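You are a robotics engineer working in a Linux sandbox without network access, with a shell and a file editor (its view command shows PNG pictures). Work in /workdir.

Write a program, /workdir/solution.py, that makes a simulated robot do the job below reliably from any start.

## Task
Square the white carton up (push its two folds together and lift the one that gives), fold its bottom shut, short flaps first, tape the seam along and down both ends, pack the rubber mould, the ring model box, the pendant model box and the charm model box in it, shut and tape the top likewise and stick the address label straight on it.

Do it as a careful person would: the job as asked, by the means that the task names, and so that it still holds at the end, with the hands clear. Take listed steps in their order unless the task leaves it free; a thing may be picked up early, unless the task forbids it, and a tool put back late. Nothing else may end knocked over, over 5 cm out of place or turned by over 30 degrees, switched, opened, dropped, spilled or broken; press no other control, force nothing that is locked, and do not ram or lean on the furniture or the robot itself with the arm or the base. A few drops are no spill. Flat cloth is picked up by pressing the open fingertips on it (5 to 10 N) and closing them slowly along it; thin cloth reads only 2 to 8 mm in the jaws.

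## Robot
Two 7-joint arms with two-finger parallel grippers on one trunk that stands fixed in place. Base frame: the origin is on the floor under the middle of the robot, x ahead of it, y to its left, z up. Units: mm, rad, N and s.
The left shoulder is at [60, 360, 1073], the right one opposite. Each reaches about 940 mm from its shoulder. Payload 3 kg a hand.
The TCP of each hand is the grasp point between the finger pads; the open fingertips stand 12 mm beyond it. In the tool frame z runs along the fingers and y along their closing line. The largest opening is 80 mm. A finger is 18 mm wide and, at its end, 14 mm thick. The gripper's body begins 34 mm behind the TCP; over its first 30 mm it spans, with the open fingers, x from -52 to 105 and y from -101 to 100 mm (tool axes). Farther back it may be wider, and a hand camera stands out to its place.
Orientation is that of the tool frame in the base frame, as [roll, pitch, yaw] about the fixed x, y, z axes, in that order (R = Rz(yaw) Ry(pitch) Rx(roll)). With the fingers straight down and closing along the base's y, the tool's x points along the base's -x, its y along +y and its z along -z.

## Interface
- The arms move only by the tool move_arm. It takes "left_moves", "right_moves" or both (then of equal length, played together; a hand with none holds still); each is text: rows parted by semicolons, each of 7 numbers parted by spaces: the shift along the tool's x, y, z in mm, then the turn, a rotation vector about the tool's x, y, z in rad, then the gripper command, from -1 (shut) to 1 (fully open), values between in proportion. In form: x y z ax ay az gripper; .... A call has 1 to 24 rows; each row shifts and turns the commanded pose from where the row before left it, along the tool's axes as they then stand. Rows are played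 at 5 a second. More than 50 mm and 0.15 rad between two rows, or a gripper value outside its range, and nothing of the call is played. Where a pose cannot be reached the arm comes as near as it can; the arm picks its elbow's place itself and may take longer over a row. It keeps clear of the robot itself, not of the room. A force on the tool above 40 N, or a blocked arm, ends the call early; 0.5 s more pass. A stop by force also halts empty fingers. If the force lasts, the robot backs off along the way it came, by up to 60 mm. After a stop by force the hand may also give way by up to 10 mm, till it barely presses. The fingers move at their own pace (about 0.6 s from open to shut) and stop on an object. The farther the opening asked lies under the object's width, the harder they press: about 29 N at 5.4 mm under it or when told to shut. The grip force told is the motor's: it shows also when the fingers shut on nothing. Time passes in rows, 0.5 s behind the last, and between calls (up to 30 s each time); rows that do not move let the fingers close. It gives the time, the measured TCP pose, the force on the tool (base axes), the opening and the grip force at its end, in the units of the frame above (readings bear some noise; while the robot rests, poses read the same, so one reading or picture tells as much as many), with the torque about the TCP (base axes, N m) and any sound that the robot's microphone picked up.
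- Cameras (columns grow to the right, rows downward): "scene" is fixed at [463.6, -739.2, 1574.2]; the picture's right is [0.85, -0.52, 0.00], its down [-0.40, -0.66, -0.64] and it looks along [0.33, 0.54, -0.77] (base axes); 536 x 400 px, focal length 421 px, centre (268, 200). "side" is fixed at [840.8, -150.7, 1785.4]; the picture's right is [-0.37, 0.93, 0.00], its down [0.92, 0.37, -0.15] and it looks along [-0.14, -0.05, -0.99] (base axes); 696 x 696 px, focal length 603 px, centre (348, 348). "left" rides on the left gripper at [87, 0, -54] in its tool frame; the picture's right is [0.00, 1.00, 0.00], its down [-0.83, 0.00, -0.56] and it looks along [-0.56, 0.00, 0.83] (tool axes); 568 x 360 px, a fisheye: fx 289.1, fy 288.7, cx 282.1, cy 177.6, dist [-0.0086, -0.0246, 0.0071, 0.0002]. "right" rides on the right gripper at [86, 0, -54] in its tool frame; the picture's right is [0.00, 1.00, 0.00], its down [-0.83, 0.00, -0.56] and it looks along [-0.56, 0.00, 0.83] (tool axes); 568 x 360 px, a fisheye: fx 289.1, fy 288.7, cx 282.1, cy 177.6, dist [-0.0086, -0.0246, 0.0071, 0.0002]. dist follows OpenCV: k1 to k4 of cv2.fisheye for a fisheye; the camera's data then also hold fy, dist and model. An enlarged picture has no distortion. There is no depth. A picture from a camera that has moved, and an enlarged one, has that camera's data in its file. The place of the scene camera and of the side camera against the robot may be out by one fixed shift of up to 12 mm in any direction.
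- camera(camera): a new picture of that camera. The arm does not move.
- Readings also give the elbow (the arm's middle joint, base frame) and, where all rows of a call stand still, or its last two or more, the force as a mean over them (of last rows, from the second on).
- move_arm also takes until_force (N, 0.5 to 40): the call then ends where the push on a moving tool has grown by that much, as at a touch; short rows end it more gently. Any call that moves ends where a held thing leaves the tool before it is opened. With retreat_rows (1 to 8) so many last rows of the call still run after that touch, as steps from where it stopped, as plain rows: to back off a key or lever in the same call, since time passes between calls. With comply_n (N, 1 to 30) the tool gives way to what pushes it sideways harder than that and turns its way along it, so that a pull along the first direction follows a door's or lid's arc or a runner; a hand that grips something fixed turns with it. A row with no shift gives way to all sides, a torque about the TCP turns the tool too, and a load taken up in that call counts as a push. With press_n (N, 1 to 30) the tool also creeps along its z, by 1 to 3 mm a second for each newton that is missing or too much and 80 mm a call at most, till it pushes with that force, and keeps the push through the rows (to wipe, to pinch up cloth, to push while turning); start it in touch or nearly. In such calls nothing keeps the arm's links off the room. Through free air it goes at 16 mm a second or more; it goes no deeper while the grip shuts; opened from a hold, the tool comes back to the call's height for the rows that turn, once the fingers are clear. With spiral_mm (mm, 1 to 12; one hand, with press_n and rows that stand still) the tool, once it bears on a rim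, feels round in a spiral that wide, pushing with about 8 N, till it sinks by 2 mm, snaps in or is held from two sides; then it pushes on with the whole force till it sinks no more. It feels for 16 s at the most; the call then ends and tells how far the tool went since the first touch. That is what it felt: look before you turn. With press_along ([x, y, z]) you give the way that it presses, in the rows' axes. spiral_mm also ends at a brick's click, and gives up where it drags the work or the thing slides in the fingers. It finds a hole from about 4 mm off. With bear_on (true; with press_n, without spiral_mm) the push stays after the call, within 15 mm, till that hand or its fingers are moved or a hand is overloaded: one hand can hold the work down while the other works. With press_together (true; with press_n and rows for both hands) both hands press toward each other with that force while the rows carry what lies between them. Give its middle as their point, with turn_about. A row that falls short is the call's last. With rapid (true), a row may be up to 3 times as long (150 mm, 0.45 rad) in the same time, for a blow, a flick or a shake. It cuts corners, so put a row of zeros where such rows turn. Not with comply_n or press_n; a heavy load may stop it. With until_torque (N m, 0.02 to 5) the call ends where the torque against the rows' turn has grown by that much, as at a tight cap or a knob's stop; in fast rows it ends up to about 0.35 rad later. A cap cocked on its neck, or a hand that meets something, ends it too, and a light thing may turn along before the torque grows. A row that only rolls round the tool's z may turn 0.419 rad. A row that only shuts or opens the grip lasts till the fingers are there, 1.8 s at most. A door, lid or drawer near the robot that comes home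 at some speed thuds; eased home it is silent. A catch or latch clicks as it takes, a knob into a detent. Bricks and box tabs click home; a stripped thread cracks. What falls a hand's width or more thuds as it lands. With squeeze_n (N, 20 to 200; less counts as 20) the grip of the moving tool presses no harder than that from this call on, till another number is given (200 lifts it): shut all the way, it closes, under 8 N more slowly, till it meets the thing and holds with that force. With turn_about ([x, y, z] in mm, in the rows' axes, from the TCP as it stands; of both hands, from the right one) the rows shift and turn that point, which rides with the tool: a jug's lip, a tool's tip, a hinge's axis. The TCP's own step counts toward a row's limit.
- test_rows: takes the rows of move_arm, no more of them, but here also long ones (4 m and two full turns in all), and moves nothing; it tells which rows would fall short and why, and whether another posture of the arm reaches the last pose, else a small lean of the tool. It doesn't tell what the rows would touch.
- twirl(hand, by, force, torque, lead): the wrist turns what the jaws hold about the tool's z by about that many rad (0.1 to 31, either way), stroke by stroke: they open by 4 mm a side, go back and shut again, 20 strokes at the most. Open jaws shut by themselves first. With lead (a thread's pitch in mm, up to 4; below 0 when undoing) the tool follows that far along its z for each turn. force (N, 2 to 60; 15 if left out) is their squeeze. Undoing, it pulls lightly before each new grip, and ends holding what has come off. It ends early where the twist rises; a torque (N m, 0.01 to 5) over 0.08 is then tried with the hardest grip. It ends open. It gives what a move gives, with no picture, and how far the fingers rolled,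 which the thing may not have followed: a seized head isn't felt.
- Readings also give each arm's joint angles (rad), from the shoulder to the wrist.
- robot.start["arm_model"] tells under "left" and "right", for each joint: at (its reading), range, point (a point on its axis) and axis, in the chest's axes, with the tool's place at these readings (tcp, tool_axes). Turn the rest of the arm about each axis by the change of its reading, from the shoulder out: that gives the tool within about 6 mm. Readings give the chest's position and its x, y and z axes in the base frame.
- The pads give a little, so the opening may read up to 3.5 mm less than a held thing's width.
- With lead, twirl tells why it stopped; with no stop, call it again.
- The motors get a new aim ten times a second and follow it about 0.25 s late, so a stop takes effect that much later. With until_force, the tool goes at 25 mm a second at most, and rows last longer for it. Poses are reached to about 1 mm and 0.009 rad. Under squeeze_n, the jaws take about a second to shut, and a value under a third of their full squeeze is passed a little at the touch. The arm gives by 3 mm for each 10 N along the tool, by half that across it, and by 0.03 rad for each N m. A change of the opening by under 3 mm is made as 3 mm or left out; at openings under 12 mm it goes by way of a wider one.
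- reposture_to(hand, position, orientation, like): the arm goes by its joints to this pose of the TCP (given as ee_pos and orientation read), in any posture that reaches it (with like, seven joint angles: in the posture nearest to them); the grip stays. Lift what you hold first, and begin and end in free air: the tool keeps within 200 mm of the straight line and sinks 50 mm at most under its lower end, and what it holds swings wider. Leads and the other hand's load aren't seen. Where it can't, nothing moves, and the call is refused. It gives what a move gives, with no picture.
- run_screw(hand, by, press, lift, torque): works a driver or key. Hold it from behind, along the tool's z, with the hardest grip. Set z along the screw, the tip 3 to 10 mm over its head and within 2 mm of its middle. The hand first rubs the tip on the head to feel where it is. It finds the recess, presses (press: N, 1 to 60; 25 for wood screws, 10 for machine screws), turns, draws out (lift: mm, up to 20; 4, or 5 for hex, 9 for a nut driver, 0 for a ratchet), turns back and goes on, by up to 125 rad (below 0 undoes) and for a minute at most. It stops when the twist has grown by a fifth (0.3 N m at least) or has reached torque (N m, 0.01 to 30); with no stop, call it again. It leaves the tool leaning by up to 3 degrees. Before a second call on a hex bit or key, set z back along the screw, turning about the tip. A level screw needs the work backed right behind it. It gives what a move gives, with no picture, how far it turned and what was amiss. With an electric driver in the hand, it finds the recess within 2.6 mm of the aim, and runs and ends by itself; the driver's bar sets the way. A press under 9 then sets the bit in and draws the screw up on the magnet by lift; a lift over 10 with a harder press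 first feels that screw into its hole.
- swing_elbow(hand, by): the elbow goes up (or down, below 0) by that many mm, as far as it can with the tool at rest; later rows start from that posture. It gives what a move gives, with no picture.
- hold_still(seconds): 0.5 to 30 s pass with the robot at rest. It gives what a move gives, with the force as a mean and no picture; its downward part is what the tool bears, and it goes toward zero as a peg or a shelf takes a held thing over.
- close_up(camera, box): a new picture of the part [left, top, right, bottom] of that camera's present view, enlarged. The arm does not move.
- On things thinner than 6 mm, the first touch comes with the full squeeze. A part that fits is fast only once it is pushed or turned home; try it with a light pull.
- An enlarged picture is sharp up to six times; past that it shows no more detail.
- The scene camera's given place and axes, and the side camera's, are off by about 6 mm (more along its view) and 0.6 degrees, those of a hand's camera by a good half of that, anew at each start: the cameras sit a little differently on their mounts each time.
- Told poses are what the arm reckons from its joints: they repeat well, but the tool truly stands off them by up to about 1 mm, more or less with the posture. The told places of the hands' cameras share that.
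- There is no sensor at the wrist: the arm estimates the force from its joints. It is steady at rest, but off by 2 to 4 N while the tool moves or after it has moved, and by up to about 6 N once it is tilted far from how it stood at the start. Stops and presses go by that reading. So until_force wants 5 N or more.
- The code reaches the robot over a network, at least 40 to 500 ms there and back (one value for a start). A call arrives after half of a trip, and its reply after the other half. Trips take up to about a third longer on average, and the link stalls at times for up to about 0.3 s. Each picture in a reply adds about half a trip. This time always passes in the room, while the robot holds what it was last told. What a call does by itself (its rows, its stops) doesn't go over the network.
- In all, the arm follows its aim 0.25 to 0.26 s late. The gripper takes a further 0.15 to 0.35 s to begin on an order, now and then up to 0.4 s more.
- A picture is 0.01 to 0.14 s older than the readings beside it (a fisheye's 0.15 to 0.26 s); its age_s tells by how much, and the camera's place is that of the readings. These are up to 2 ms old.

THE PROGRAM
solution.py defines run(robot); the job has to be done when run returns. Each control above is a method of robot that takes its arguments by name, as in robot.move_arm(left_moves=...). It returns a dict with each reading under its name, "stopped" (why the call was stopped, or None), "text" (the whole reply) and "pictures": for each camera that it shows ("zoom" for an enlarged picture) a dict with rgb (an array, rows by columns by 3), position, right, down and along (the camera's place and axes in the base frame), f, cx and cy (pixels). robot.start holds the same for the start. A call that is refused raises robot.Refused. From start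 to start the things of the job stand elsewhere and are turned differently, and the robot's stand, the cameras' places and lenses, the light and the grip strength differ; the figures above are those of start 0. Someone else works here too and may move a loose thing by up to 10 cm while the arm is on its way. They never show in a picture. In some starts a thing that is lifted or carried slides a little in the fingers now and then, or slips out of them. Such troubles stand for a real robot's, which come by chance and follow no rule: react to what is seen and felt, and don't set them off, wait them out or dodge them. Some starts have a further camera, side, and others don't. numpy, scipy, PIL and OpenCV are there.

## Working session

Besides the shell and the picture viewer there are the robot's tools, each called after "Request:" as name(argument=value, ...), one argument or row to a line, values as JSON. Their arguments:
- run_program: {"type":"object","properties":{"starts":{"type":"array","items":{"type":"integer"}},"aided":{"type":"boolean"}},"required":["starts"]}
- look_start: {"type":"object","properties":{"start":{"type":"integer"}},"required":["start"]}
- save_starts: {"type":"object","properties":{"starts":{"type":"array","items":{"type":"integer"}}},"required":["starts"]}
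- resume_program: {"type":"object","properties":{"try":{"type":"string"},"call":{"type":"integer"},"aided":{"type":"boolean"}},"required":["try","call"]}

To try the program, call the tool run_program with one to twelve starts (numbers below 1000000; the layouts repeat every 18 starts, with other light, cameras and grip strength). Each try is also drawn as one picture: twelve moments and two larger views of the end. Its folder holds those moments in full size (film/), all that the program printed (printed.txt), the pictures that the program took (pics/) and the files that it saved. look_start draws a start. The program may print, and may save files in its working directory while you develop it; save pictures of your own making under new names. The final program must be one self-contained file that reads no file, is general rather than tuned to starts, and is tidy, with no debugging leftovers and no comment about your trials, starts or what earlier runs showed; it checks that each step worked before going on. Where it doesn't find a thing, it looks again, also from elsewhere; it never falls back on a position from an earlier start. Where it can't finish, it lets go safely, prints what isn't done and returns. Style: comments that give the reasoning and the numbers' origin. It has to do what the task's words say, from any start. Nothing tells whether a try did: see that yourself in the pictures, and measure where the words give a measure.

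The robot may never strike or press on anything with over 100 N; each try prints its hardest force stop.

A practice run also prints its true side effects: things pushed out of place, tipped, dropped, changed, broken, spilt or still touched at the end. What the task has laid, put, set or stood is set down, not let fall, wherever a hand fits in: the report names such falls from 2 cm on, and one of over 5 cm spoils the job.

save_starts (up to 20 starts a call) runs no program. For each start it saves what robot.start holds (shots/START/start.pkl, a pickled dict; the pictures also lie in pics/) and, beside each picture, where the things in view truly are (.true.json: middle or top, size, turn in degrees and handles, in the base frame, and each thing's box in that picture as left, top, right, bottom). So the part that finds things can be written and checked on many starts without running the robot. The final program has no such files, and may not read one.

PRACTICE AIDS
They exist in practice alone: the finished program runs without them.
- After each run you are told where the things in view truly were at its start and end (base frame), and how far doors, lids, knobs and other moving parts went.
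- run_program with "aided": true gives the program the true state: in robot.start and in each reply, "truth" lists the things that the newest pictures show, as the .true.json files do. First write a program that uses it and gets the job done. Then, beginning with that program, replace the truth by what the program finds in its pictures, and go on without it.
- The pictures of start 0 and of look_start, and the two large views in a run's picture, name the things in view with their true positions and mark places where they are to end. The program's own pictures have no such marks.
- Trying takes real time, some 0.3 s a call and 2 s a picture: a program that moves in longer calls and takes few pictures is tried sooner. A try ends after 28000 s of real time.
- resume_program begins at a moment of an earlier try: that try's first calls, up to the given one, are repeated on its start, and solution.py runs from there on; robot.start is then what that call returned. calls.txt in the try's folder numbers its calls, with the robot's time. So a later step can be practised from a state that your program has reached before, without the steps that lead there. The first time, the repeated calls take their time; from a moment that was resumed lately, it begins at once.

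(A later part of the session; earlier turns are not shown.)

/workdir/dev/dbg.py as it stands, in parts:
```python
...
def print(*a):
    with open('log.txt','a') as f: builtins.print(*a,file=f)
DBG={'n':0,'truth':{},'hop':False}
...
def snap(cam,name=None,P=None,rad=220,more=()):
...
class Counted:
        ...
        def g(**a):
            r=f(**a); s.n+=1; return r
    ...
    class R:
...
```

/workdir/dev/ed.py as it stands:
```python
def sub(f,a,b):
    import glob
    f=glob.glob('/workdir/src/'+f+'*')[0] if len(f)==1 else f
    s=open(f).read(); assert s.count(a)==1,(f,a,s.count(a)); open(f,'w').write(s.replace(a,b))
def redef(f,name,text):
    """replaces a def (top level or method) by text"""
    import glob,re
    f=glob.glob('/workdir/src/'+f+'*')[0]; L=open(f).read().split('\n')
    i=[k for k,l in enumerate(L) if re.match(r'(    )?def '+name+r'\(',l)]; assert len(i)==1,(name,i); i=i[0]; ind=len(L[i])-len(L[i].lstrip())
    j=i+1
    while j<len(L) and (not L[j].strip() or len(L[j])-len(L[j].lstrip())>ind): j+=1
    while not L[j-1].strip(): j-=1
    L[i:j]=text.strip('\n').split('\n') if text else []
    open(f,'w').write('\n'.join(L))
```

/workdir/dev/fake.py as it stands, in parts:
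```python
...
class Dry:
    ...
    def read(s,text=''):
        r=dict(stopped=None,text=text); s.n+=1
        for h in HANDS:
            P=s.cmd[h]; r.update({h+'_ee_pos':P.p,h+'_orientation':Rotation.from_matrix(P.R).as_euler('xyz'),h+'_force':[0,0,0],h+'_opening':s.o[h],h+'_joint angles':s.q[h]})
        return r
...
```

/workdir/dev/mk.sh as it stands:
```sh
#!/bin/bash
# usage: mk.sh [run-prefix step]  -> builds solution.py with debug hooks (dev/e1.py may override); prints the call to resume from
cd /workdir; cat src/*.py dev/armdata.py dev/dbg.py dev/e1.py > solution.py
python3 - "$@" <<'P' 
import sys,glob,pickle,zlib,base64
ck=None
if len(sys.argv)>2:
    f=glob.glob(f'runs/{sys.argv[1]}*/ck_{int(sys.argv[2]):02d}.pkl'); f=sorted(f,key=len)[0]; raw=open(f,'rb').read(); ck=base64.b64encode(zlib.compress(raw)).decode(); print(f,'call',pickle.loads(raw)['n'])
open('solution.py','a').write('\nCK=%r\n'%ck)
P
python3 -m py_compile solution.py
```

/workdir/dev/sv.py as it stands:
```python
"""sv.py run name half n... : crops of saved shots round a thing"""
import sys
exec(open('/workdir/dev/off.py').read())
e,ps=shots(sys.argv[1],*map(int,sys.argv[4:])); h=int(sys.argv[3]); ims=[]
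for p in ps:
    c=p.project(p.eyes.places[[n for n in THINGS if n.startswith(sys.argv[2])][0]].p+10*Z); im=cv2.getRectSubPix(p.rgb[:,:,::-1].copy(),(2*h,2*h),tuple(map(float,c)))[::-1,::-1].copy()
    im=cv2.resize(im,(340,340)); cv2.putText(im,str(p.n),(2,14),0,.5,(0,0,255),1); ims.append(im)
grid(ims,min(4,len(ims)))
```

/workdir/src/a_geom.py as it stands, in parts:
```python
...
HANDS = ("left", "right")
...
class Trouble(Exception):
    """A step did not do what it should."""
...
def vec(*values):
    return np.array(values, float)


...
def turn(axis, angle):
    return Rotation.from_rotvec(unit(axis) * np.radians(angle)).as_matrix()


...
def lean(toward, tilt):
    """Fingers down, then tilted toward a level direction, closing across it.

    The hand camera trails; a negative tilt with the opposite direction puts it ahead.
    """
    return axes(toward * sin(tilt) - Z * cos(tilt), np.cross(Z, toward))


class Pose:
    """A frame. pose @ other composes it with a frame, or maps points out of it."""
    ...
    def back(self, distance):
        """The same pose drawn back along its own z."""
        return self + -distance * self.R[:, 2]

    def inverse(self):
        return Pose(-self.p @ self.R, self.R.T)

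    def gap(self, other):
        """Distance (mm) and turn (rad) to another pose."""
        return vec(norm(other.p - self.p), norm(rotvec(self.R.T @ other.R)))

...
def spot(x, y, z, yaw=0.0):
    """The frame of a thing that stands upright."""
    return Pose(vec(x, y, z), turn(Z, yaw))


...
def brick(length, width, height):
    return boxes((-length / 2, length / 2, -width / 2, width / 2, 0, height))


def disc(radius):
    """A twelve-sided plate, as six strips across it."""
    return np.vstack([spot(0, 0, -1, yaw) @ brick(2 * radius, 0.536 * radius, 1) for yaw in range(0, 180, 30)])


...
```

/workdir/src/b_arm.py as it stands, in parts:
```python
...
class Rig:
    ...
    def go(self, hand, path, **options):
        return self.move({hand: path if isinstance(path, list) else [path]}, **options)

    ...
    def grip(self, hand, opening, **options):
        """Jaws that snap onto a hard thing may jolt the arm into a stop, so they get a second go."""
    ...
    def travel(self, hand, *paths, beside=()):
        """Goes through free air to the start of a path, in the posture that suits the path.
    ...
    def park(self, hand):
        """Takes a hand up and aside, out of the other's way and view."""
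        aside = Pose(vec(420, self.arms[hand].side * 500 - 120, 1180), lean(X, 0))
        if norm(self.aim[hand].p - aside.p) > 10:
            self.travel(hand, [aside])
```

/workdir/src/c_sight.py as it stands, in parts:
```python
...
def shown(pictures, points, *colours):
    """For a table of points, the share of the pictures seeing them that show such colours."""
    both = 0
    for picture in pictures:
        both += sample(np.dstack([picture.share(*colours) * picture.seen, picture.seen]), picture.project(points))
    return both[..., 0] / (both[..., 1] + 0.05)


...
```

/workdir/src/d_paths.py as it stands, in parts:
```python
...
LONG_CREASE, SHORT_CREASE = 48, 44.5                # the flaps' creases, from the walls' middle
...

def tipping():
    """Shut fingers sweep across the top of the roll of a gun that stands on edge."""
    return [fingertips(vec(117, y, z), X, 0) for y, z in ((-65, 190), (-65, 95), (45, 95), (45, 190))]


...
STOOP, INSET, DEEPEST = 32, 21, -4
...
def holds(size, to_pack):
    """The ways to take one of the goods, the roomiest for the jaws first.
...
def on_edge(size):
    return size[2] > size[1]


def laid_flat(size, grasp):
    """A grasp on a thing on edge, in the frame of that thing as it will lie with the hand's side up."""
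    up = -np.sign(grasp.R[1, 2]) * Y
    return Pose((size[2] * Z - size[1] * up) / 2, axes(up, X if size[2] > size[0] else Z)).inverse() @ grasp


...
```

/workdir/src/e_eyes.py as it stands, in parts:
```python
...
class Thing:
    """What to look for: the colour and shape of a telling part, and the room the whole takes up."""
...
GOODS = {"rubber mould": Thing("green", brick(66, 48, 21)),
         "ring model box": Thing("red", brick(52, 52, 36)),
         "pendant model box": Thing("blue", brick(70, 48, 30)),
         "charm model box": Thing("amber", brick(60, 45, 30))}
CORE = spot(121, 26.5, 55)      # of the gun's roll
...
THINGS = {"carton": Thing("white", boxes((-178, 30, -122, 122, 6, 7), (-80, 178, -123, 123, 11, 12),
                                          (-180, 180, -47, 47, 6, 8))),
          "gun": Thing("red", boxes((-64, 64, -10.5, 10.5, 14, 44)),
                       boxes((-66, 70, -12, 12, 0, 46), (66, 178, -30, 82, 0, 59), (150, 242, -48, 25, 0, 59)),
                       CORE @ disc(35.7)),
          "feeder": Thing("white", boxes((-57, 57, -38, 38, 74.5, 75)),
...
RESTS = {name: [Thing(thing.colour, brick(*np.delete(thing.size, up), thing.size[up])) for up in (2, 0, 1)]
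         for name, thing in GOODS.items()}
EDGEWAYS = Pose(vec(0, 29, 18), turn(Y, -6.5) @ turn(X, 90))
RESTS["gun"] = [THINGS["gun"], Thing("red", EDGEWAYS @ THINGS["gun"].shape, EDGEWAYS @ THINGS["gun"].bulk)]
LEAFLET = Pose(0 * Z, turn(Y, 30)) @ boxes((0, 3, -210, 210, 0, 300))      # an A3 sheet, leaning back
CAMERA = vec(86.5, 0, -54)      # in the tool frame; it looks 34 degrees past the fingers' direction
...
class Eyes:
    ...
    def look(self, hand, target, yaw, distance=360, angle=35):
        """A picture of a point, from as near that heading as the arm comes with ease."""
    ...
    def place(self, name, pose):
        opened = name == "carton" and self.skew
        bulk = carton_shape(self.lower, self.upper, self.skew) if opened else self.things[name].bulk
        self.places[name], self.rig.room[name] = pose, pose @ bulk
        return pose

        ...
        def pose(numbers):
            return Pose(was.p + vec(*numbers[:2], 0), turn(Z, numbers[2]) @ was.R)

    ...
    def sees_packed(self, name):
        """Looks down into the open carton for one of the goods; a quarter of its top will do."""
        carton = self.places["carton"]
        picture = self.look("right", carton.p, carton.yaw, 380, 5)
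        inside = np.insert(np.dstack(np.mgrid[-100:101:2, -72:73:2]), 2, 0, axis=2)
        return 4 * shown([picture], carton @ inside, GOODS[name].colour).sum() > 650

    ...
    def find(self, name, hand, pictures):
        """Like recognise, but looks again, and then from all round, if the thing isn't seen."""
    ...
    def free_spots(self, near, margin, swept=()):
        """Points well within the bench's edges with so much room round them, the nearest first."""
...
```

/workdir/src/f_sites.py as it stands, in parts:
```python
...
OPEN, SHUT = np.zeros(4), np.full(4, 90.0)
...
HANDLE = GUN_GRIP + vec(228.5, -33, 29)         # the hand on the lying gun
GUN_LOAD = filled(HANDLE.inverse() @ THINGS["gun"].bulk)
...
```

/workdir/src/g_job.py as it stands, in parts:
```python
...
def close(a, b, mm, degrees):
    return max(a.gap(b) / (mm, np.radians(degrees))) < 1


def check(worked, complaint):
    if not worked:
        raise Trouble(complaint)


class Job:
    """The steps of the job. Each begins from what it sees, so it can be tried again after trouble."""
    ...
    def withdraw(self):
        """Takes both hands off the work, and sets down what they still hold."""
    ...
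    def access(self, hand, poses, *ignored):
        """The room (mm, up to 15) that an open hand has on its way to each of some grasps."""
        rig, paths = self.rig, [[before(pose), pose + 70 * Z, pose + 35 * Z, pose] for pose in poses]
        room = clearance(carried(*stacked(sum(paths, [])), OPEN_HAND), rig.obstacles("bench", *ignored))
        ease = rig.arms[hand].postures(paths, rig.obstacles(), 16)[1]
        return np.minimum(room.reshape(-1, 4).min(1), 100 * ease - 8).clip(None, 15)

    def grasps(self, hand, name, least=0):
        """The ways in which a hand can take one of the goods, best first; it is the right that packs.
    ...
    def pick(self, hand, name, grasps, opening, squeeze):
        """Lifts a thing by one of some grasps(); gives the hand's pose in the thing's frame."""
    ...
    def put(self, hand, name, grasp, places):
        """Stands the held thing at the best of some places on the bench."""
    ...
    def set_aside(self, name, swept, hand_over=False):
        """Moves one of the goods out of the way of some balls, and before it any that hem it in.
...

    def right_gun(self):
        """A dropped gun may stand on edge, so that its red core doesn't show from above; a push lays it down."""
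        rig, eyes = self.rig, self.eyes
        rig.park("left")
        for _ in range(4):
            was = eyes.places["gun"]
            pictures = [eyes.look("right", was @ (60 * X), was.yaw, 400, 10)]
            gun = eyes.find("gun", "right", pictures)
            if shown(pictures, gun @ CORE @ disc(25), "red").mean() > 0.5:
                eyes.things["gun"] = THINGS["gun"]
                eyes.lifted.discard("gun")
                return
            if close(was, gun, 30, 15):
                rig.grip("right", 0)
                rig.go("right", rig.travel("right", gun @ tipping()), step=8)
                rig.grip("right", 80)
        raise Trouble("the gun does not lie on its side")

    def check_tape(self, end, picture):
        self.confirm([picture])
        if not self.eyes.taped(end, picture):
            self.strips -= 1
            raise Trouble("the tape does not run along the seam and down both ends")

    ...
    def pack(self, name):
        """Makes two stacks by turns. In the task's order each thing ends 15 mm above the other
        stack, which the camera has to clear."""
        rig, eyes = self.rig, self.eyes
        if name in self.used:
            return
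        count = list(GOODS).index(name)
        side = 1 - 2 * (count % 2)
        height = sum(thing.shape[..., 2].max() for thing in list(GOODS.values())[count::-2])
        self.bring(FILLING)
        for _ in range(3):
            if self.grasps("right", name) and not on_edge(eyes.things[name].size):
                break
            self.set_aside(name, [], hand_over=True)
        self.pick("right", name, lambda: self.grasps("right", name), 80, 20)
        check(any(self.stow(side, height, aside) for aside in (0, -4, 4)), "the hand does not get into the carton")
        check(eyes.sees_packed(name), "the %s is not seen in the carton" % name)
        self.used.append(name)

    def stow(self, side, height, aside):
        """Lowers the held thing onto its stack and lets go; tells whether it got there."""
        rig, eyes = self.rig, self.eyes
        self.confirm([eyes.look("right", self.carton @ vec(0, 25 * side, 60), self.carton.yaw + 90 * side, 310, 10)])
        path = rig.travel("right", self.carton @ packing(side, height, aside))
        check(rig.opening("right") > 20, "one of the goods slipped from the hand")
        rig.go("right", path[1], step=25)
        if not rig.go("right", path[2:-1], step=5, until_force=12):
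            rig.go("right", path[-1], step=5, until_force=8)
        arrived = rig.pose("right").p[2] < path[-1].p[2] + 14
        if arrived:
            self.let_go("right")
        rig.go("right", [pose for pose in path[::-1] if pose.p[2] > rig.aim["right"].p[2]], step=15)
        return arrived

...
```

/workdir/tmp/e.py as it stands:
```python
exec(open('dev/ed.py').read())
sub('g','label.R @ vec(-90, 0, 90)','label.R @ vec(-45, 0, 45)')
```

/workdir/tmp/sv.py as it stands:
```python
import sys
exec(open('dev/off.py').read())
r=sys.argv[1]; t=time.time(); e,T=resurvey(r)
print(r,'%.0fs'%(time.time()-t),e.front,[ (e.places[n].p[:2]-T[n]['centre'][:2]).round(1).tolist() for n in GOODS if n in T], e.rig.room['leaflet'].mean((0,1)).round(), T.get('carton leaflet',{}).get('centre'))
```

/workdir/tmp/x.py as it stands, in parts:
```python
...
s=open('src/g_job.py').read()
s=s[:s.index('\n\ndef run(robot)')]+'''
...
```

```bash
cd /workdir && export OMP_NUM_THREADS=1 && cat > tmp/ed1.py <<'P'
exec(open('dev/ed.py').read())
sub('g','''        height = sum(thing.shape[..., 2].max() for thing in list(GOODS.values())[count::-2])
''','''        height, doubt = sum(thing.size[2] for thing in list(GOODS.values())[count::-2]), 14
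        if eyes.lifted & set(self.used):    # what has fallen in may lie anywhere, so only the lid sets a limit
            height, doubt = 0, SHORT_CREASE - DEEPEST - 6
''')
sub('g','''        check(any(self.stow(side, height, aside) for aside in (0, -4, 4)), "the hand does not get into the carton")
        check(eyes.sees_packed(name), "the %s is not seen in the carton" % name)
''','''        check(any(self.stow(side, height, doubt, aside) for aside in (0, -4, 4)), "the hand does not fit in")
        check(eyes.sees_packed(name), "the %s is not seen in the carton" % name)
        eyes.lifted.discard(name)
''')
sub('g','def stow(self, side, height, aside):','def stow(self, side, height, doubt, aside):')
sub('g','path[-1].p[2] + 14','path[-1].p[2] + doubt')
P
python3 tmp/ed1.py && cat > dev/e1.py <<'P'
OOPS=4
_tape=Job.tape
def tape(s,*a):
    if not DBG.get('once'):
        DBG['once']=1; s.eyes.lifted={'gun'}; s.eyes.upper=SHUT.copy(); s.eyes.place('carton',spot(514,-40,789.6,-12)); s.held['right']=('gun',HANDLE); s.rig.load['right']=GUN_LOAD; del s.rig.room['gun']
        for h in HANDS: s.rig.aim[h]=s.rig.pose(h)
        s.rig.jaws['right']=0
        raise Trouble('dropped')
    _tape(s,*a)
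Job.tape=tape
P
dev/mk.sh 102_start49 11
```

```text
runs/102_start49/ck_11.pkl call 887
```

Request:
resume_program(
  try="102_start49",
  call=987,
  aided=true,
)

```text
start 49: the program ran to its end; ended at 2655 s after 260 calls; force stops 0; side effects: none; picture: runs/103_start49/film.png
truly, at the start (base frame, mm): white carton middle [541.0, -112.0, 742.0], turned -96.0 degrees; rubber mould middle [510.0, 80.0, 750.0], turned 19.0 degrees; white carton inside top [499.0, -107.0, 818.0], turned -96.0 degrees; ring model box middle [417.0, 75.0, 758.0], turned 2.0 degrees; pendant model box middle [506.0, 281.0, 755.0], turned 59.0 degrees; charm model box middle [623.0, 258.0, 755.0], turned -105.0 degrees; address label middle [719.0, 112.0, 815.0], turned -61.0 degrees; white carton back wall middle [526.0, -261.0, 751.0], turned to 178.0 degrees (shut 90.0, open 0.0); white carton back bottom flap middle [440.0, -252.0, 751.0], turned to 0.0 degrees (shut 90.0, open 0.0); white carton front bottom flap middle [455.0, -103.0, 742.0], turned to 0.0 degrees (shut 90.0, open 0.0); white carton left wall middle [544.0, -82.0, 748.0], turned to 2.0 degrees (shut 90.0, open 0.0); white carton left bottom flap middle [462.0, -73.0, 748.0], turned to 0.0 degrees (shut 90.0, open 0.0); white carton right wall middle [523.0, -291.0, 744.0], turned to 2.0 degrees (shut 90.0, open 0.0); white carton right bottom flap middle [441.0, -282.0, 744.0], turned to -0.0 degrees (shut 90.0, open 0.0); white carton back top flap middle [612.0, -270.0, 751.0], turned to 0.0 degrees (shut 90.0, open 0.0); white carton front top flap middle [627.0, -120.0, 742.0], turned to 0.0 degrees (shut 90.0, open 0.0)
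truly, at the end (base frame, mm): white carton middle [560.0, -234.0, 790.0], turned 168.0 degrees; rubber mould middle [582.0, -118.0, 754.0], turned 168.0 degrees; white carton inside top [576.0, -159.0, 748.0], turned 168.0 degrees; ring model box middle [565.0, -203.0, 762.0], turned -100.0 degrees; pendant model box middle [581.0, -122.0, 779.0], turned -102.0 degrees; charm model box middle [565.0, -197.0, 795.0], turned -100.0 degrees; address label middle [581.0, -127.0, 840.0], turned -102.0 degrees
truly, parts that move: white carton back wall turns from 90 (shut) to 0 (open) degrees: 178 at the start, 83.1 to 178 on the way, 91.2 at the end; white carton back bottom flap turns from 90 (shut) to 0 (open) degrees: 0 at the start, -1.5 to 90.3 on the way, 90 at the end; white carton front bottom flap turns from 90 (shut) to 0 (open) degrees: 0 at the start, -1.4 to 90.3 on the way, 90 at the end; white carton left wall turns from 90 (shut) to 0 (open) degrees: 2 at the start, 2 to 96.9 on the way, 88.8 at the end; white carton left bottom flap turns from 90 (shut) to 0 (open) degrees: 0 at the start, 0 to 109.2 on the way, 89.7 at the end; white carton right wall turns from 90 (shut) to 0 (open) degrees: 2 at the start, 2 to 96.9 on the way, 88.8 at the end; white carton right bottom flap turns from 90 (shut) to 0 (open) degrees: -0 at the start, -0 to 106.2 on the way, 89.7 at the end; white carton back top flap turns from 90 (shut) to 0 (open) degrees: 0 at the start, -1.5 to 90.3 on the way, 90 at the end
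```

```bash
cd /workdir; cut -c1-150 runs/103_start49/log.txt | grep -v "^draw\|^bear\|smooth\|bear<" | head -60; python3 dev/sv.py 103_start49 gun 220 $(grep "see gun" runs/103_start49/log.txt | head -4 | sed 's/.*#\([0-9]*\).*/\1/')
```

```text
== 11 tape the top #887 t=2122
Trouble: dropped
OOPS #887 Trouble <lambda>/tape
fail t=2122 l p[ 421.5  376.6 1180.1] F[ 0.1 -4.5  0.6] o69.6 | r p[ 760.3 -417.  1053.8] F[ 1.4 -1.6 -4.3] o0.0
  T v01_fail carton [499, -116, 790] y168.0 t90
  see carton #894 [513.2 -39.7 789.6] -12.4 moved 0.8 0.4 q98/1 sk91.3 [90. 90. 90. 90.] TRUE [514.2 -40.2 790. ] y168.0 sk[88.9] Kb90 Kt90 fb90 ft90 
  see gun #898 [ 638.4 -530.3  739.9] -20.4 moved 40.7 11.2 q80/2 
  see feeder #904 [718.2 112.9 739.9] 29.3 moved 0.4 0.0 q93/1 
  see gun #911 [ 650.  -529.2  739.9] -19.1 moved 11.7 1.3 q80/9 
  .right_gun t=2180 r p[ 775.8 -524.3  942.9] F[-0.5 -1.1  0.9] o0.0
  see gun #920 [ 659.7 -494.8  739.9] 5.6 moved 35.7 24.7 q86/1 
  see gun #923 [ 659.  -494.2  739.9] 5.8 moved 1.0 0.2 q80/9 
  .right_gun t=2207 r p[ 770.  -437.1  942.4] F[ 0.3  1.5 -1.3] o0.0
  see gun #932 [ 669.3 -452.5  739.9] 20.7 moved 42.9 14.9 q68/9 
Trouble: the gun does not lie on its side
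OOPS #932 Trouble <lambda>/tape/tape/right_gun
fail t=2212 l p[ 420.1  379.2 1180. ] F[-0.7 -1.9  1.8] o69.6 | r p[ 717.5 -488.3 1057.9] F[0.  1.  0.5] o79.9
  T v02_fail carton [499, -116, 790] y168.0 t90
  see carton #939 [513.8 -39.9 789.6] -12.4 moved 0.6 0.0 q98/1 sk91.1 [90. 90. 90. 90.] TRUE [514.2 -40.2 790. ] y168.0 sk[88.9] Kb90 Kt90 fb90 ft90 
  see gun #942 [ 644.7 -457.7  739.9] 18.2 moved 25.1 2.6 q81/2 
  see feeder #948 [717.9 112.9 739.9] 29.4 moved 0.2 0.0 q93/1 
  see gun #955 [ 673.6 -447.3  739.9] 19.6 moved 30.7 1.4 q78/9 
  see gun #958 [ 650.4 -462.   739.9] 20.6 moved 27.5 1.0 q80/9 
  .right_gun t=2282 r p[ 743.2 -378.4  941.6] F[-1.7  0.  -2.3] o0.0
  see gun #967 [ 643.2 -449.1  739.9] 17.7 moved 14.7 2.9 q94/2 
  site [514. -40. 790.] -12 same 140 54s
  .grip<pick t=2318 r p[ 704.8 -441.2 1059. ] F[-1.2 -1.2 -0.2] o60.1
  see gun #972 [ 645.2 -447.   739.9] 17.8 moved 2.9 0.1 q92/1 
  .pick t=2328 r p[ 687.9 -433.4  765.6] F[-0.4  0.7  0.6] o60.1
  .grip<pick t=2330 r p[ 687.9 -433.   765.6] F[-1.1 -0.5 -0.7] o22.1
  .pick t=2332 r p[ 686.8 -433.2  895.7] F[-0.7  0.2 -6.3] o22.1
  INHAND gun [-2.  1. -2.]
  see carton #984 [515.  -41.4 789.6] -12.1 moved 1.9 0.3 q86/1 sk91.2 [90. 90. 90. 90.] TRUE [514.2 -40.2 790. ] y168.0 sk[88.9] Kt90 ft90 lt90 rt90 
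  .draw_tape t=2356 l p[453.6 -28.9 861. ] F[-0.4 -2.5  2.3] o79.9
  .draw_tape t=2358 l p[453.6 -29.3 853.2] F[-3.8  1.4 19.9] o71.9
   heard rip, snap, rip
start_tape aim [83. -0. 13.] dev [ 5.9 -0.2 -2.5] sw 22 F [ 4.3  0.  -6.1] o25.7 L [-4.  1. 19.]
   heard rip
   heard rip, rip
   heard rip
  .draw_tape t=2374 l p[587.  -59.5 852.7] F[-11.2   2.6  18.6] o71.6 | r p[ 768.4  -92.4 1021.8] F[-1.7 -2.8  2.8] o22.1
  .draw_tape t=2378 l p[658.9  66.9 924.4] F[-0.9  0.5  1.3] o71.6
   heard rip, rip, rip
   heard rip, rip
  INHAND gun [0. 0. 0.]
  see carton #999 [649.  -71.8 789.6] -12.5 moved 3.0 0.3 q93/1 sk92.2 [90. 90. 90. 90.] TRUE [648. -71. 790.] y167.0 sk[88.9] Kb90 Kt90 ft90 lt90 rt9
  .draw_tape t=2391 l p[641.1  -6.5 857. ] F[-1.  -0.2  0.8] o71.6
   heard rip
   heard rip, snap, rip
   heard snap
  .draw_tape t=2429 l p[659.   66.  924.5] F[-0.1 -0.4  0.4] o68.6
  .put t=2438 r p[ 687.4 -432.8  805.7] F[-0.5 -0.9 -4.2] o22.1
  .touch<put! t=2444 r p[ 687.2 -433.4  767.4] F[-0.8  0.  -3.8] o22.1
  .put t=2446 r p[ 687.8 -433.1  827.1] F[-0.1 -2.3 -0.9] o36.0
  .put t=2448 r p[ 647.3 -446.9  866.5] F[ 0.4 -1.9 -0.4] o79.9
  see gun #1030 [ 645.3 -446.9  739.9] 18.2 moved 0.2 0.4 q94/1 
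  see carton #1035 [651.4 -70.8 789.6] -12.3 moved 2.6 0.1 q93/1 sk91.6 [90. 90. 90. 90.] TRUE [651.5 -71.  790. ] y168.0 sk[88.8] Kb90 Kt90 fb90 ft90
  TAPED #1035 -1 True ###############################################
  see carton #1042 [650.  -70.4 789.6] -12.5 moved 1.5 0.1 q95/1 sk91.1 [90. 90. 90. 90.] TRUE [651.5 -70.8 790. ] y168.0 sk[88.8] Kb90 Kt90 fb90 ft90
  see gun #1045 [ 644.2 -448.5  739.9] 17.7 moved 2.0 0.5 q95/1 
```

View /workdir/tmp/m.png

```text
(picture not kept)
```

```bash
cd /workdir && export OMP_NUM_THREADS=1 && cat > tmp/ed1.py <<'P'
exec(open('dev/ed.py').read())
redef('d','tipping','''def tipping():
    """The hand takes a gun that stands on edge by the top of its roll, and tips it past its balance at 28 degrees."""
    return [Pose(29 * Y, turn(X, -angle)) @ Pose(vec(117, -29, 100), lean(X, 0)) for angle in range(0, 46, 5)]
''')
redef('g','right_gun','''    def right_gun(self):
        """A dropped gun may stand on edge, so that its red core doesn't show from above."""
        rig, eyes = self.rig, self.eyes
        rig.park("left")
        rig.grip("right", 80)
        for _ in range(4):
            was = eyes.places["gun"]
            pictures = [eyes.look("right", was @ (60 * X), was.yaw, 400, 10)]
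            gun = eyes.find("gun", "right", pictures)
            if shown(pictures, gun @ CORE @ disc(25), "red").mean() > 0.5:
                eyes.things["gun"] = THINGS["gun"]
                eyes.lifted.discard("gun")
                return
            if close(was, gun, 30, 15):
                way = gun @ tipping()
                rig.travel("right", [way[0].back(70)] + way)
                check(not rig.go("right", way[0], until_force=7), "the jaws do not get round the gun's roll")
                rig.grip("right", 0, squeeze_n=20)
                rig.go("right", way, step=6)
                rig.grip("right", 80)
                rig.go("right", way[-1].back(70), step=8)
        raise Trouble("the gun does not lie on its side")
''')
sub('e','''EDGEWAYS = Pose(vec(0, 29, 18), turn(Y, -6.5) @ turn(X, 90))
RESTS["gun"] = [THINGS["gun"], Thing("red", EDGEWAYS @ THINGS["gun"].shape, EDGEWAYS @ THINGS["gun"].bulk)]
''','''EDGEWAYS = Pose(vec(0, 29, 18), turn(Y, -6.5) @ turn(X, 90))
RESTS["gun"] = [THINGS["gun"], Thing("red", EDGEWAYS @ (brick(128, 21, 32) + 13 * Z), EDGEWAYS @ THINGS["gun"].bulk)]
''')
P
python3 tmp/ed1.py && cat >> dev/e1.py <<'P'
_rg=Job.right_gun
def rg(s):
    _rg(s); raise Enough
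Job.right_gun=rg
P
dev/mk.sh 102_start49 11
```

```text
runs/102_start49/ck_11.pkl call 887
```

Request:
resume_program(
  try="102_start49",
  call=987,
  aided=true,
)

```text
start 49: the program ran to its end; ended at 2192 s after 35 calls; force stops 0; side effects: none; picture: runs/104_start49/film.png
truly, at the start (base frame, mm): white carton middle [541.0, -112.0, 742.0], turned -96.0 degrees; rubber mould middle [510.0, 80.0, 750.0], turned 19.0 degrees; white carton inside top [499.0, -107.0, 818.0], turned -96.0 degrees; ring model box middle [417.0, 75.0, 758.0], turned 2.0 degrees; pendant model box middle [506.0, 281.0, 755.0], turned 59.0 degrees; charm model box middle [623.0, 258.0, 755.0], turned -105.0 degrees; address label middle [719.0, 112.0, 815.0], turned -61.0 degrees; white carton back wall middle [526.0, -261.0, 751.0], turned to 178.0 degrees (shut 90.0, open 0.0); white carton back bottom flap middle [440.0, -252.0, 751.0], turned to 0.0 degrees (shut 90.0, open 0.0); white carton front bottom flap middle [455.0, -103.0, 742.0], turned to 0.0 degrees (shut 90.0, open 0.0); white carton left wall middle [544.0, -82.0, 748.0], turned to 2.0 degrees (shut 90.0, open 0.0); white carton left bottom flap middle [462.0, -73.0, 748.0], turned to 0.0 degrees (shut 90.0, open 0.0); white carton right wall middle [523.0, -291.0, 744.0], turned to 2.0 degrees (shut 90.0, open 0.0); white carton right bottom flap middle [441.0, -282.0, 744.0], turned to -0.0 degrees (shut 90.0, open 0.0); white carton back top flap middle [612.0, -270.0, 751.0], turned to 0.0 degrees (shut 90.0, open 0.0); white carton front top flap middle [627.0, -120.0, 742.0], turned to 0.0 degrees (shut 90.0, open 0.0)
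truly, at the end (base frame, mm): white carton middle [499.0, -116.0, 790.0], turned 168.0 degrees; white carton inside top [516.0, -41.0, 748.0], turned 168.0 degrees; address label middle [719.0, 112.0, 815.0], turned -61.0 degrees; red tape gun middle [756.0, -502.0, 769.0], turned -11.0 degrees
truly, parts that move: white carton back wall turns from 90 (shut) to 0 (open) degrees: 178 at the start, 91.1 to 178 on the way, 91.1 at the end; white carton back bottom flap turns from 90 (shut) to 0 (open) degrees: 0 at the start, 0 to 0 on the way, 0 at the end; white carton front bottom flap turns from 90 (shut) to 0 (open) degrees: 0 at the start, 0 to 90 on the way, 90 at the end; white carton left wall turns from 90 (shut) to 0 (open) degrees: 2 at the start, 2 to 88.9 on the way, 88.9 at the end; white carton left bottom flap turns from 90 (shut) to 0 (open) degrees: 0 at the start, 0 to 0 on the way, 0 at the end; white carton right wall turns from 90 (shut) to 0 (open) degrees: 2 at the start, 2 to 88.9 on the way, 88.9 at the end; white carton right bottom flap turns from 90 (shut) to 0 (open) degrees: -0 at the start, -0 to -0 on the way, -0 at the end; white carton back top flap turns from 90 (shut) to 0 (open) degrees: 0 at the start, 0 to 90 on the way, 90 at the end
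```

```bash
cd /workdir; cut -c1-150 runs/104_start49/log.txt | tail -12
```

```text
fail t=2122 l p[ 421.5  376.6 1180.1] F[ 0.1 -4.5  0.6] o69.6 | r p[ 760.3 -417.  1053.8] F[ 1.4 -1.6 -4.3] o0.0
  T v01_fail carton [499, -116, 790] y168.0 t90
  see carton #894 [513.2 -39.8 789.6] -12.4 moved 0.8 0.4 q98/1 sk91.3 [90. 90. 90. 90.] TRUE [514.2 -40.2 790. ] y168.0 sk[88.9] Kt90 ft90 lt90 rt90 
  see gun #898 [ 639.1 -531.   739.9] -20.5 moved 41.5 11.4 q81/2 
  see feeder #904 [718.  112.9 739.9] 29.4 moved 0.3 0.0 q93/1 
  see gun #912 [ 650.3 -529.3  739.9] -19.1 moved 11.3 1.4 q80/9 
   hop right True d0.58 err 0.01 7.7s [-0.05  0.76 -0.31  1.4   0.25  1.02 -0.08] [-0.43  0.58  0.19  1.23 -0.07  1.61  0.11] 
  .right_gun t=2177 r p[ 760.1 -567.3  839.7] F[-0.9  0.   2.6] o79.9
  .right_gun t=2184 r p[ 786.7 -491.1  831.9] F[-0.6 -1.7 -3.2] o50.2
  .right_gun t=2188 r p[ 802.4 -444.8  881.9] F[-0.9 -0.5 -0.1] o79.9
  see gun #922 [ 665.7 -500.4  739.9] -11.6 moved 32.8 7.5 q94/2 
ENOUGH
```

```bash
cd /workdir && export OMP_NUM_THREADS=1 && cat > dev/e1.py <<'P'
OOPS=4; UNTIL=1
def after(job):
    rig,eyes=job.rig,job.eyes; odd=int(eyes.front)%2
    for k,name in enumerate(GOODS):
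      try:
        edge=RESTS[name][1+(k+odd)%2]; g=holds(edge.size,False)[0]; f=laid_flat(edge.size,g); print('EXP',name,edge.size)
        ways=[f,spot(0,0,0,180)@f]
        # move it to a roomy place where that grasp is possible
        grasp=job.pick('left',name,lambda:job.grasps('left',name,-6),80,20)
        places=[Pose(p,turn(Z,y)) for p in eyes.free_spots(vec(500,200,0),70)[:90:6] for y in range(0,360,45)]
        up=f@g.inverse()
        room=np.min([job.access('left',[p@x for p in places]) for x in (grasp,f)]+[job.access('left',[spot(*p.p,(p@up).yaw if abs(up.R[2,0])<.5 else p.yaw+90)@g for p in places])],axis=0)
        P=places[room.argmax()]; print('room',room.max()); job.put('left',name,grasp,[P]); w=min(ways,key=lambda w:(eyes.places[name]@w).gap(P@f)[1])
        job.pick('left',name,lambda:[w],80,20)
        opts=[spot(*P.p,y) for y in range(0,360,30)]; r=job.access('left',[o@g for o in opts])
        eyes.things[name]=GOODS[name]; job.put('left',name,g,[o for o,x in zip(opts,r) if x>r.max()-2])
        print('NOW',eyes.things[name].size); snap('left','edge',None,0,[name])
        for _ in range(3):
            if not on_edge(eyes.things[name].size): break
            job.set_aside(name,[],hand_over=True)
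        print('THEN',eyes.things[name].size); snap('left','flat',None,0,[name])
      except Trouble as t:
        print('FAILED',t,'/'.join('%s'%f.name for f in traceback.extract_tb(sys.exc_info()[2])[1:])); job.withdraw()
P
dev/mk.sh
```

```text
(no output)
```

Request:
run_program(
  starts=[1,5,9,13],
  aided=true,
)

```text
start 1: the program ran to its end; ended at 412 s after 208 calls; force stops 0; side effects: none; picture: runs/105_start1/film.png
truly, at the start (base frame, mm): white carton middle [669.0, -246.0, 742.0], turned -101.0 degrees; rubber mould middle [746.0, 132.0, 750.0], turned 62.0 degrees; white carton inside top [628.0, -238.0, 818.0], turned -101.0 degrees; ring model box middle [506.0, -6.0, 758.0], turned -138.0 degrees; pendant model box middle [529.0, 130.0, 755.0], turned 177.0 degrees; charm model box middle [598.0, -23.0, 755.0], turned 115.0 degrees; address label middle [750.0, 8.0, 815.0], turned -99.0 degrees; white carton front bottom flap middle [585.0, -229.0, 742.0], turned to 0.0 degrees (shut 90.0, open 0.0); white carton back bottom flap middle [556.0, -376.0, 751.0], turned to 0.0 degrees (shut 90.0, open 0.0); white carton left bottom flap middle [594.0, -200.0, 748.0], turned to 0.0 degrees (shut 90.0, open 0.0); white carton right bottom flap middle [554.0, -407.0, 744.0], turned to -0.0 degrees (shut 90.0, open 0.0); white carton back wall middle [640.0, -393.0, 751.0], turned to 178.0 degrees (shut 90.0, open 0.0); white carton left wall middle [675.0, -216.0, 748.0], turned to 2.0 degrees (shut 90.0, open 0.0); white carton right wall middle [635.0, -423.0, 744.0], turned to 2.0 degrees (shut 90.0, open 0.0); label feeder middle [776.0, 4.0, 777.0], turned -99.0 degrees; white carton left top flap middle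 [756.0, -232.0, 748.0], turned to 0.0 degrees (shut 90.0, open 0.0)
truly, at the end (base frame, mm): rubber mould middle [699.0, 230.0, 750.0], turned 135.0 degrees; white carton inside top [628.0, -238.0, 818.0], turned -101.0 degrees; ring model box middle [498.0, -72.0, 766.0], turned 150.0 degrees; pendant model box middle [501.0, 90.0, 755.0], turned -151.0 degrees; charm model box middle [500.0, 211.0, 762.0], turned -120.0 degrees; address label middle [750.0, 8.0, 815.0], turned -99.0 degrees; label feeder middle [776.0, 4.0, 777.0], turned -99.0 degrees; covering rubber slab middle [675.0, 550.0, 745.0], turned -90.0 degrees; white carton left bottom flap middle [594.0, -200.0, 748.0], turned to 0.0 degrees (shut 90.0, open 0.0); white carton front bottom flap middle [585.0, -229.0, 742.0], turned to 0.0 degrees (shut 90.0, open 0.0); white carton left wall middle [675.0, -216.0, 748.0], turned to 2.0 degrees (shut 90.0, open 0.0)
truly, parts that move: white carton front bottom flap turns from 90 (shut) to 0 (open) degrees: 0 at the start, 0 to 0 on the way, 0 at the end; white carton back bottom flap turns from 90 (shut) to 0 (open) degrees: 0 at the start, 0 to 0 on the way, 0 at the end; white carton left bottom flap turns from 90 (shut) to 0 (open) degrees: 0 at the start, 0 to 0 on the way, 0 at the end; white carton right bottom flap turns from 90 (shut) to 0 (open) degrees: -0 at the start, -0 to -0 on the way, -0 at the end; white carton back wall turns from 90 (shut) to 0 (open) degrees: 178 at the start, 178 to 178 on the way, 178 at the end; white carton left wall turns from 90 (shut) to 0 (open) degrees: 2 at the start, 2 to 2 on the way, 2 at the end; white carton right wall turns from 90 (shut) to 0 (open) degrees: 2 at the start, 2 to 2 on the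 way, 2 at the end; white carton left top flap turns from 90 (shut) to 0 (open) degrees: 0 at the start, 0 to 0 on the way, 0 at the end

start 5: the program ran to its end; ended at 446 s after 261 calls; force stops 0; side effects: none; picture: runs/105_start5/film.png
truly, at the start (base frame, mm): white carton middle [637.0, -156.0, 742.0], turned -125.0 degrees; rubber mould middle [487.0, -33.0, 750.0], turned -2.0 degrees; white carton inside top [603.0, -132.0, 818.0], turned -125.0 degrees; ring model box middle [596.0, 45.0, 758.0], turned -110.0 degrees; pendant model box middle [641.0, 177.0, 755.0], turned 110.0 degrees; charm model box middle [561.0, 283.0, 755.0], turned 29.0 degrees; address label middle [780.0, 72.0, 815.0], turned -82.0 degrees; white carton back bottom flap middle [481.0, -230.0, 751.0], turned to 0.0 degrees (shut 90.0, open 0.0); white carton back wall middle [552.0, -280.0, 751.0], turned to 178.0 degrees (shut 90.0, open 0.0); white carton right bottom flap middle [467.0, -257.0, 744.0], turned to -0.0 degrees (shut 90.0, open 0.0); white carton right wall middle [535.0, -305.0, 744.0], turned to 2.0 degrees (shut 90.0, open 0.0); white carton back top flap middle [623.0, -329.0, 751.0], turned to 0.0 degrees (shut 90.0, open 0.0); white carton front bottom flap middle [566.0, -107.0, 742.0], turned to 0.0 degrees (shut 90.0, open 0.0); white carton left bottom flap middle [587.0, -85.0, 748.0], turned to 0.0 degrees (shut 90.0, open 0.0); white carton left wall middle [654.0, -132.0, 748.0], turned to 2.0 degrees (shut 90.0, open 0.0); white carton front top flap middle [708.0, -206.0, 742.0], turned to 0.0 degrees (shut 90.0, open 0.0)
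truly, at the end (base frame, mm): white carton middle [637.0, -156.0, 742.0], turned -125.0 degrees; rubber mould middle [500.0, 109.0, 750.0], turned -179.0 degrees; white carton inside top [603.0, -132.0, 818.0], turned -125.0 degrees; ring model box middle [601.0, 68.0, 766.0], turned -151.0 degrees; pendant model box middle [660.0, 170.0, 755.0], turned -180.0 degrees; charm model box middle [500.0, 249.0, 755.0], turned -149.0 degrees; address label middle [780.0, 72.0, 815.0], turned -82.0 degrees; white carton left bottom flap middle [587.0, -85.0, 748.0], turned to 0.0 degrees (shut 90.0, open 0.0); white carton front bottom flap middle [566.0, -107.0, 742.0], turned to 0.0 degrees (shut 90.0, open 0.0); label feeder middle [806.0, 75.0, 777.0], turned -82.0 degrees; white carton left wall middle [654.0, -132.0, 748.0], turned to 2.0 degrees (shut 90.0, open 0.0); covering rubber slab middle [675.0, 600.0, 745.0], turned -90.0 degrees
truly, parts that move: white carton back bottom flap turns from 90 (shut) to 0 (open) degrees: 0 at the start, 0 to 0 on the way, 0 at the end; white carton back wall turns from 90 (shut) to 0 (open) degrees: 178 at the start, 178 to 178 on the way, 178 at the end; white carton right bottom flap turns from 90 (shut) to 0 (open) degrees: -0 at the start, -0 to -0 on the way, -0 at the end; white carton right wall turns from 90 (shut) to 0 (open) degrees: 2 at the start, 2 to 2 on the way, 2 at the end; white carton back top flap turns from 90 (shut) to 0 (open) degrees: 0 at the start, 0 to 0 on the way, 0 at the end; white carton front bottom flap turns from 90 (shut) to 0 (open) degrees: 0 at the start, 0 to 0 on the way, 0 at the end; white carton left bottom flap turns from 90 (shut) to 0 (open) degrees: 0 at the start, 0 to 0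 on the way, 0 at the end; white carton left wall turns from 90 (shut) to 0 (open) degrees: 2 at the start, 2 to 2 on the way, 2 at the end

start 9: the program ran to its end; ended at 520 s after 284 calls; force stops 0; side effects: none; picture: runs/105_start9/film.png
truly, at the start (base frame, mm): white carton middle [493.0, -248.0, 742.0], turned -88.0 degrees; rubber mould middle [432.0, -77.0, 750.0], turned 109.0 degrees; white carton inside top [451.0, -249.0, 818.0], turned -88.0 degrees; ring model box middle [503.0, 37.0, 758.0], turned -71.0 degrees; pendant model box middle [442.0, 172.0, 755.0], turned -127.0 degrees; charm model box middle [628.0, 43.0, 755.0], turned -95.0 degrees; address label middle [681.0, -118.0, 815.0], turned -117.0 degrees; white carton back top flap middle [584.0, -395.0, 751.0], turned to 0.0 degrees (shut 90.0, open 0.0); white carton right top flap middle [581.0, -425.0, 744.0], turned to -0.0 degrees (shut 90.0, open 0.0); white carton back wall middle [497.0, -398.0, 751.0], turned to 178.0 degrees (shut 90.0, open 0.0); white carton front top flap middle [579.0, -245.0, 742.0], turned to 0.0 degrees (shut 90.0, open 0.0); white carton right wall middle [498.0, -428.0, 744.0], turned to 2.0 degrees (shut 90.0, open 0.0); white carton left top flap middle [574.0, -215.0, 748.0], turned to 0.0 degrees (shut 90.0, open 0.0); white carton left wall middle [492.0, -218.0, 748.0], turned to 2.0 degrees (shut 90.0, open 0.0); white carton back bottom flap middle [411.0, -401.0, 751.0], turned to 0.0 degrees (shut 90.0, open 0.0); white carton right bottom flap middle [416.0, -431.0, 744.0], turned to -0.0 degrees (shut 90.0, open 0.0)
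truly, at the end (base frame, mm): white carton middle [493.0, -248.0, 742.0], turned -88.0 degrees; rubber mould middle [400.0, -10.0, 750.0], turned 103.0 degrees; white carton inside top [451.0, -249.0, 818.0], turned -88.0 degrees; ring model box middle [599.0, 149.0, 766.0], turned 150.0 degrees; pendant model box middle [420.0, 111.0, 755.0], turned 0.0 degrees; charm model box middle [520.0, 29.0, 755.0], turned 90.0 degrees; address label middle [681.0, -118.0, 815.0], turned -117.0 degrees; label feeder middle [704.0, -130.0, 777.0], turned -117.0 degrees; white carton left wall middle [492.0, -218.0, 748.0], turned to 2.0 degrees (shut 90.0, open 0.0); white carton left top flap middle [574.0, -215.0, 748.0], turned to 0.0 degrees (shut 90.0, open 0.0); white carton left bottom flap middle [409.0, -221.0, 748.0], turned to 0.0 degrees (shut 90.0, open 0.0); white carton front top flap middle [579.0, -245.0, 742.0], turned to 0.0 degrees (shut 90.0, open 0.0); white carton front bottom flap middle [406.0, -251.0, 742.0], turned to 0.0 degrees (shut 90.0, open 0.0); white carton back wall middle [497.0, -398.0, 751.0], turned to 178.0 degrees (shut 90.0, open 0.0); white carton back top flap middle [584.0, -395.0, 751.0], turned to 0.0 degrees (shut 90.0, open 0.0); white carton back bottom flap middle [411.0, -401.0, 751.0], turned to 0.0 degrees (shut 90.0, open 0.0)
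truly, parts that move: white carton back top flap turns from 90 (shut) to 0 (open) degrees: 0 at the start, 0 to 0 on the way, 0 at the end; white carton right top flap turns from 90 (shut) to 0 (open) degrees: -0 at the start, -0 to -0 on the way, -0 at the end; white carton back wall turns from 90 (shut) to 0 (open) degrees: 178 at the start, 178 to 178 on the way, 178 at the end; white carton front top flap turns from 90 (shut) to 0 (open) degrees: 0 at the start, 0 to 0 on the way, 0 at the end; white carton right wall turns from 90 (shut) to 0 (open) degrees: 2 at the start, 2 to 2 on the way, 2 at the end; white carton left top flap turns from 90 (shut) to 0 (open) degrees: 0 at the start, 0 to 0 on the way, 0 at the end; white carton left wall turns from 90 (shut) to 0 (open) degrees: 2 at the start, 2 to 2 on the way, 2 at the end; white carton back bottom flap turns from 90 (shut) to 0 (open) degrees: 0 at the start, 0 to 0 on the way, 0 at the end

start 13: the program ran to its end; ended at 463 s after 266 calls; force stops 0; side effects: none; picture: runs/105_start13/film.png
truly, at the start (base frame, mm): white carton middle [541.0, -111.0, 742.0], turned -96.0 degrees; rubber mould middle [510.0, 80.0, 750.0], turned 19.0 degrees; white carton inside top [500.0, -107.0, 818.0], turned -96.0 degrees; ring model box middle [417.0, 76.0, 758.0], turned 2.0 degrees; pendant model box middle [506.0, 281.0, 755.0], turned 59.0 degrees; charm model box middle [623.0, 258.0, 755.0], turned -105.0 degrees; address label middle [719.0, 113.0, 815.0], turned -61.0 degrees; white carton left wall middle [544.0, -81.0, 748.0], turned to 2.0 degrees (shut 90.0, open 0.0); white carton back wall middle [526.0, -261.0, 751.0], turned to 178.0 degrees (shut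 90.0, open 0.0); white carton front top flap middle [627.0, -120.0, 742.0], turned to 0.0 degrees (shut 90.0, open 0.0); white carton left top flap middle [626.0, -90.0, 748.0], turned to 0.0 degrees (shut 90.0, open 0.0); white carton back top flap middle [612.0, -269.0, 751.0], turned to 0.0 degrees (shut 90.0, open 0.0); white carton front bottom flap middle [456.0, -103.0, 742.0], turned to 0.0 degrees (shut 90.0, open 0.0); white carton left bottom flap middle [462.0, -73.0, 748.0], turned to 0.0 degrees (shut 90.0, open 0.0); white carton back bottom flap middle [440.0, -252.0, 751.0], turned to 0.0 degrees (shut 90.0, open 0.0); white carton right wall middle [523.0, -291.0, 744.0], turned to 2.0 degrees (shut 90.0, open 0.0)
truly, at the end (base frame, mm): white carton middle [541.0, -111.0, 742.0], turned -96.0 degrees; rubber mould middle [580.0, 109.0, 750.0], turned -105.0 degrees; white carton inside top [500.0, -107.0, 818.0], turned -96.0 degrees; ring model box middle [459.0, 91.0, 766.0], turned 60.0 degrees; pendant model box middle [460.0, 230.0, 755.0], turned 150.0 degrees; charm model box middle [620.0, 250.0, 755.0], turned 16.0 degrees; address label middle [719.0, 113.0, 815.0], turned -61.0 degrees; label feeder middle [741.0, 125.0, 777.0], turned -61.0 degrees; white carton left wall middle [544.0, -81.0, 748.0], turned to 2.0 degrees (shut 90.0, open 0.0); white carton left top flap middle [626.0, -90.0, 748.0], turned to 0.0 degrees (shut 90.0, open 0.0); white carton left bottom flap middle [462.0, -73.0, 748.0], turned to 0.0 degrees (shut 90.0, open 0.0); white carton front top flap middle [627.0, -120.0, 742.0], turned to 0.0 degrees (shut 90.0, open 0.0); white carton front bottom flap middle [456.0, -103.0, 742.0], turned to 0.0 degrees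 (shut 90.0, open 0.0); covering rubber slab middle [625.0, 650.0, 745.0], turned -90.0 degrees
truly, parts that move: white carton left wall turns from 90 (shut) to 0 (open) degrees: 2 at the start, 2 to 2 on the way, 2 at the end; white carton back wall turns from 90 (shut) to 0 (open) degrees: 178 at the start, 178 to 178 on the way, 178 at the end; white carton front top flap turns from 90 (shut) to 0 (open) degrees: 0 at the start, 0 to 0 on the way, 0 at the end; white carton left top flap turns from 90 (shut) to 0 (open) degrees: 0 at the start, 0 to 0 on the way, 0 at the end; white carton back top flap turns from 90 (shut) to 0 (open) degrees: 0 at the start, 0 to 0 on the way, 0 at the end; white carton front bottom flap turns from 90 (shut) to 0 (open) degrees: 0 at the start, 0 to 0 on the way, 0 at the end; white carton left bottom flap turns from 90 (shut) to 0 (open) degrees: 0 at the start, 0 to 0 on the way, 0 at the end; white carton back bottom flap turns from 90 (shut) to 0 (open) degrees: 0 at the start, 0 to 0 on the way, 0 at the end
```

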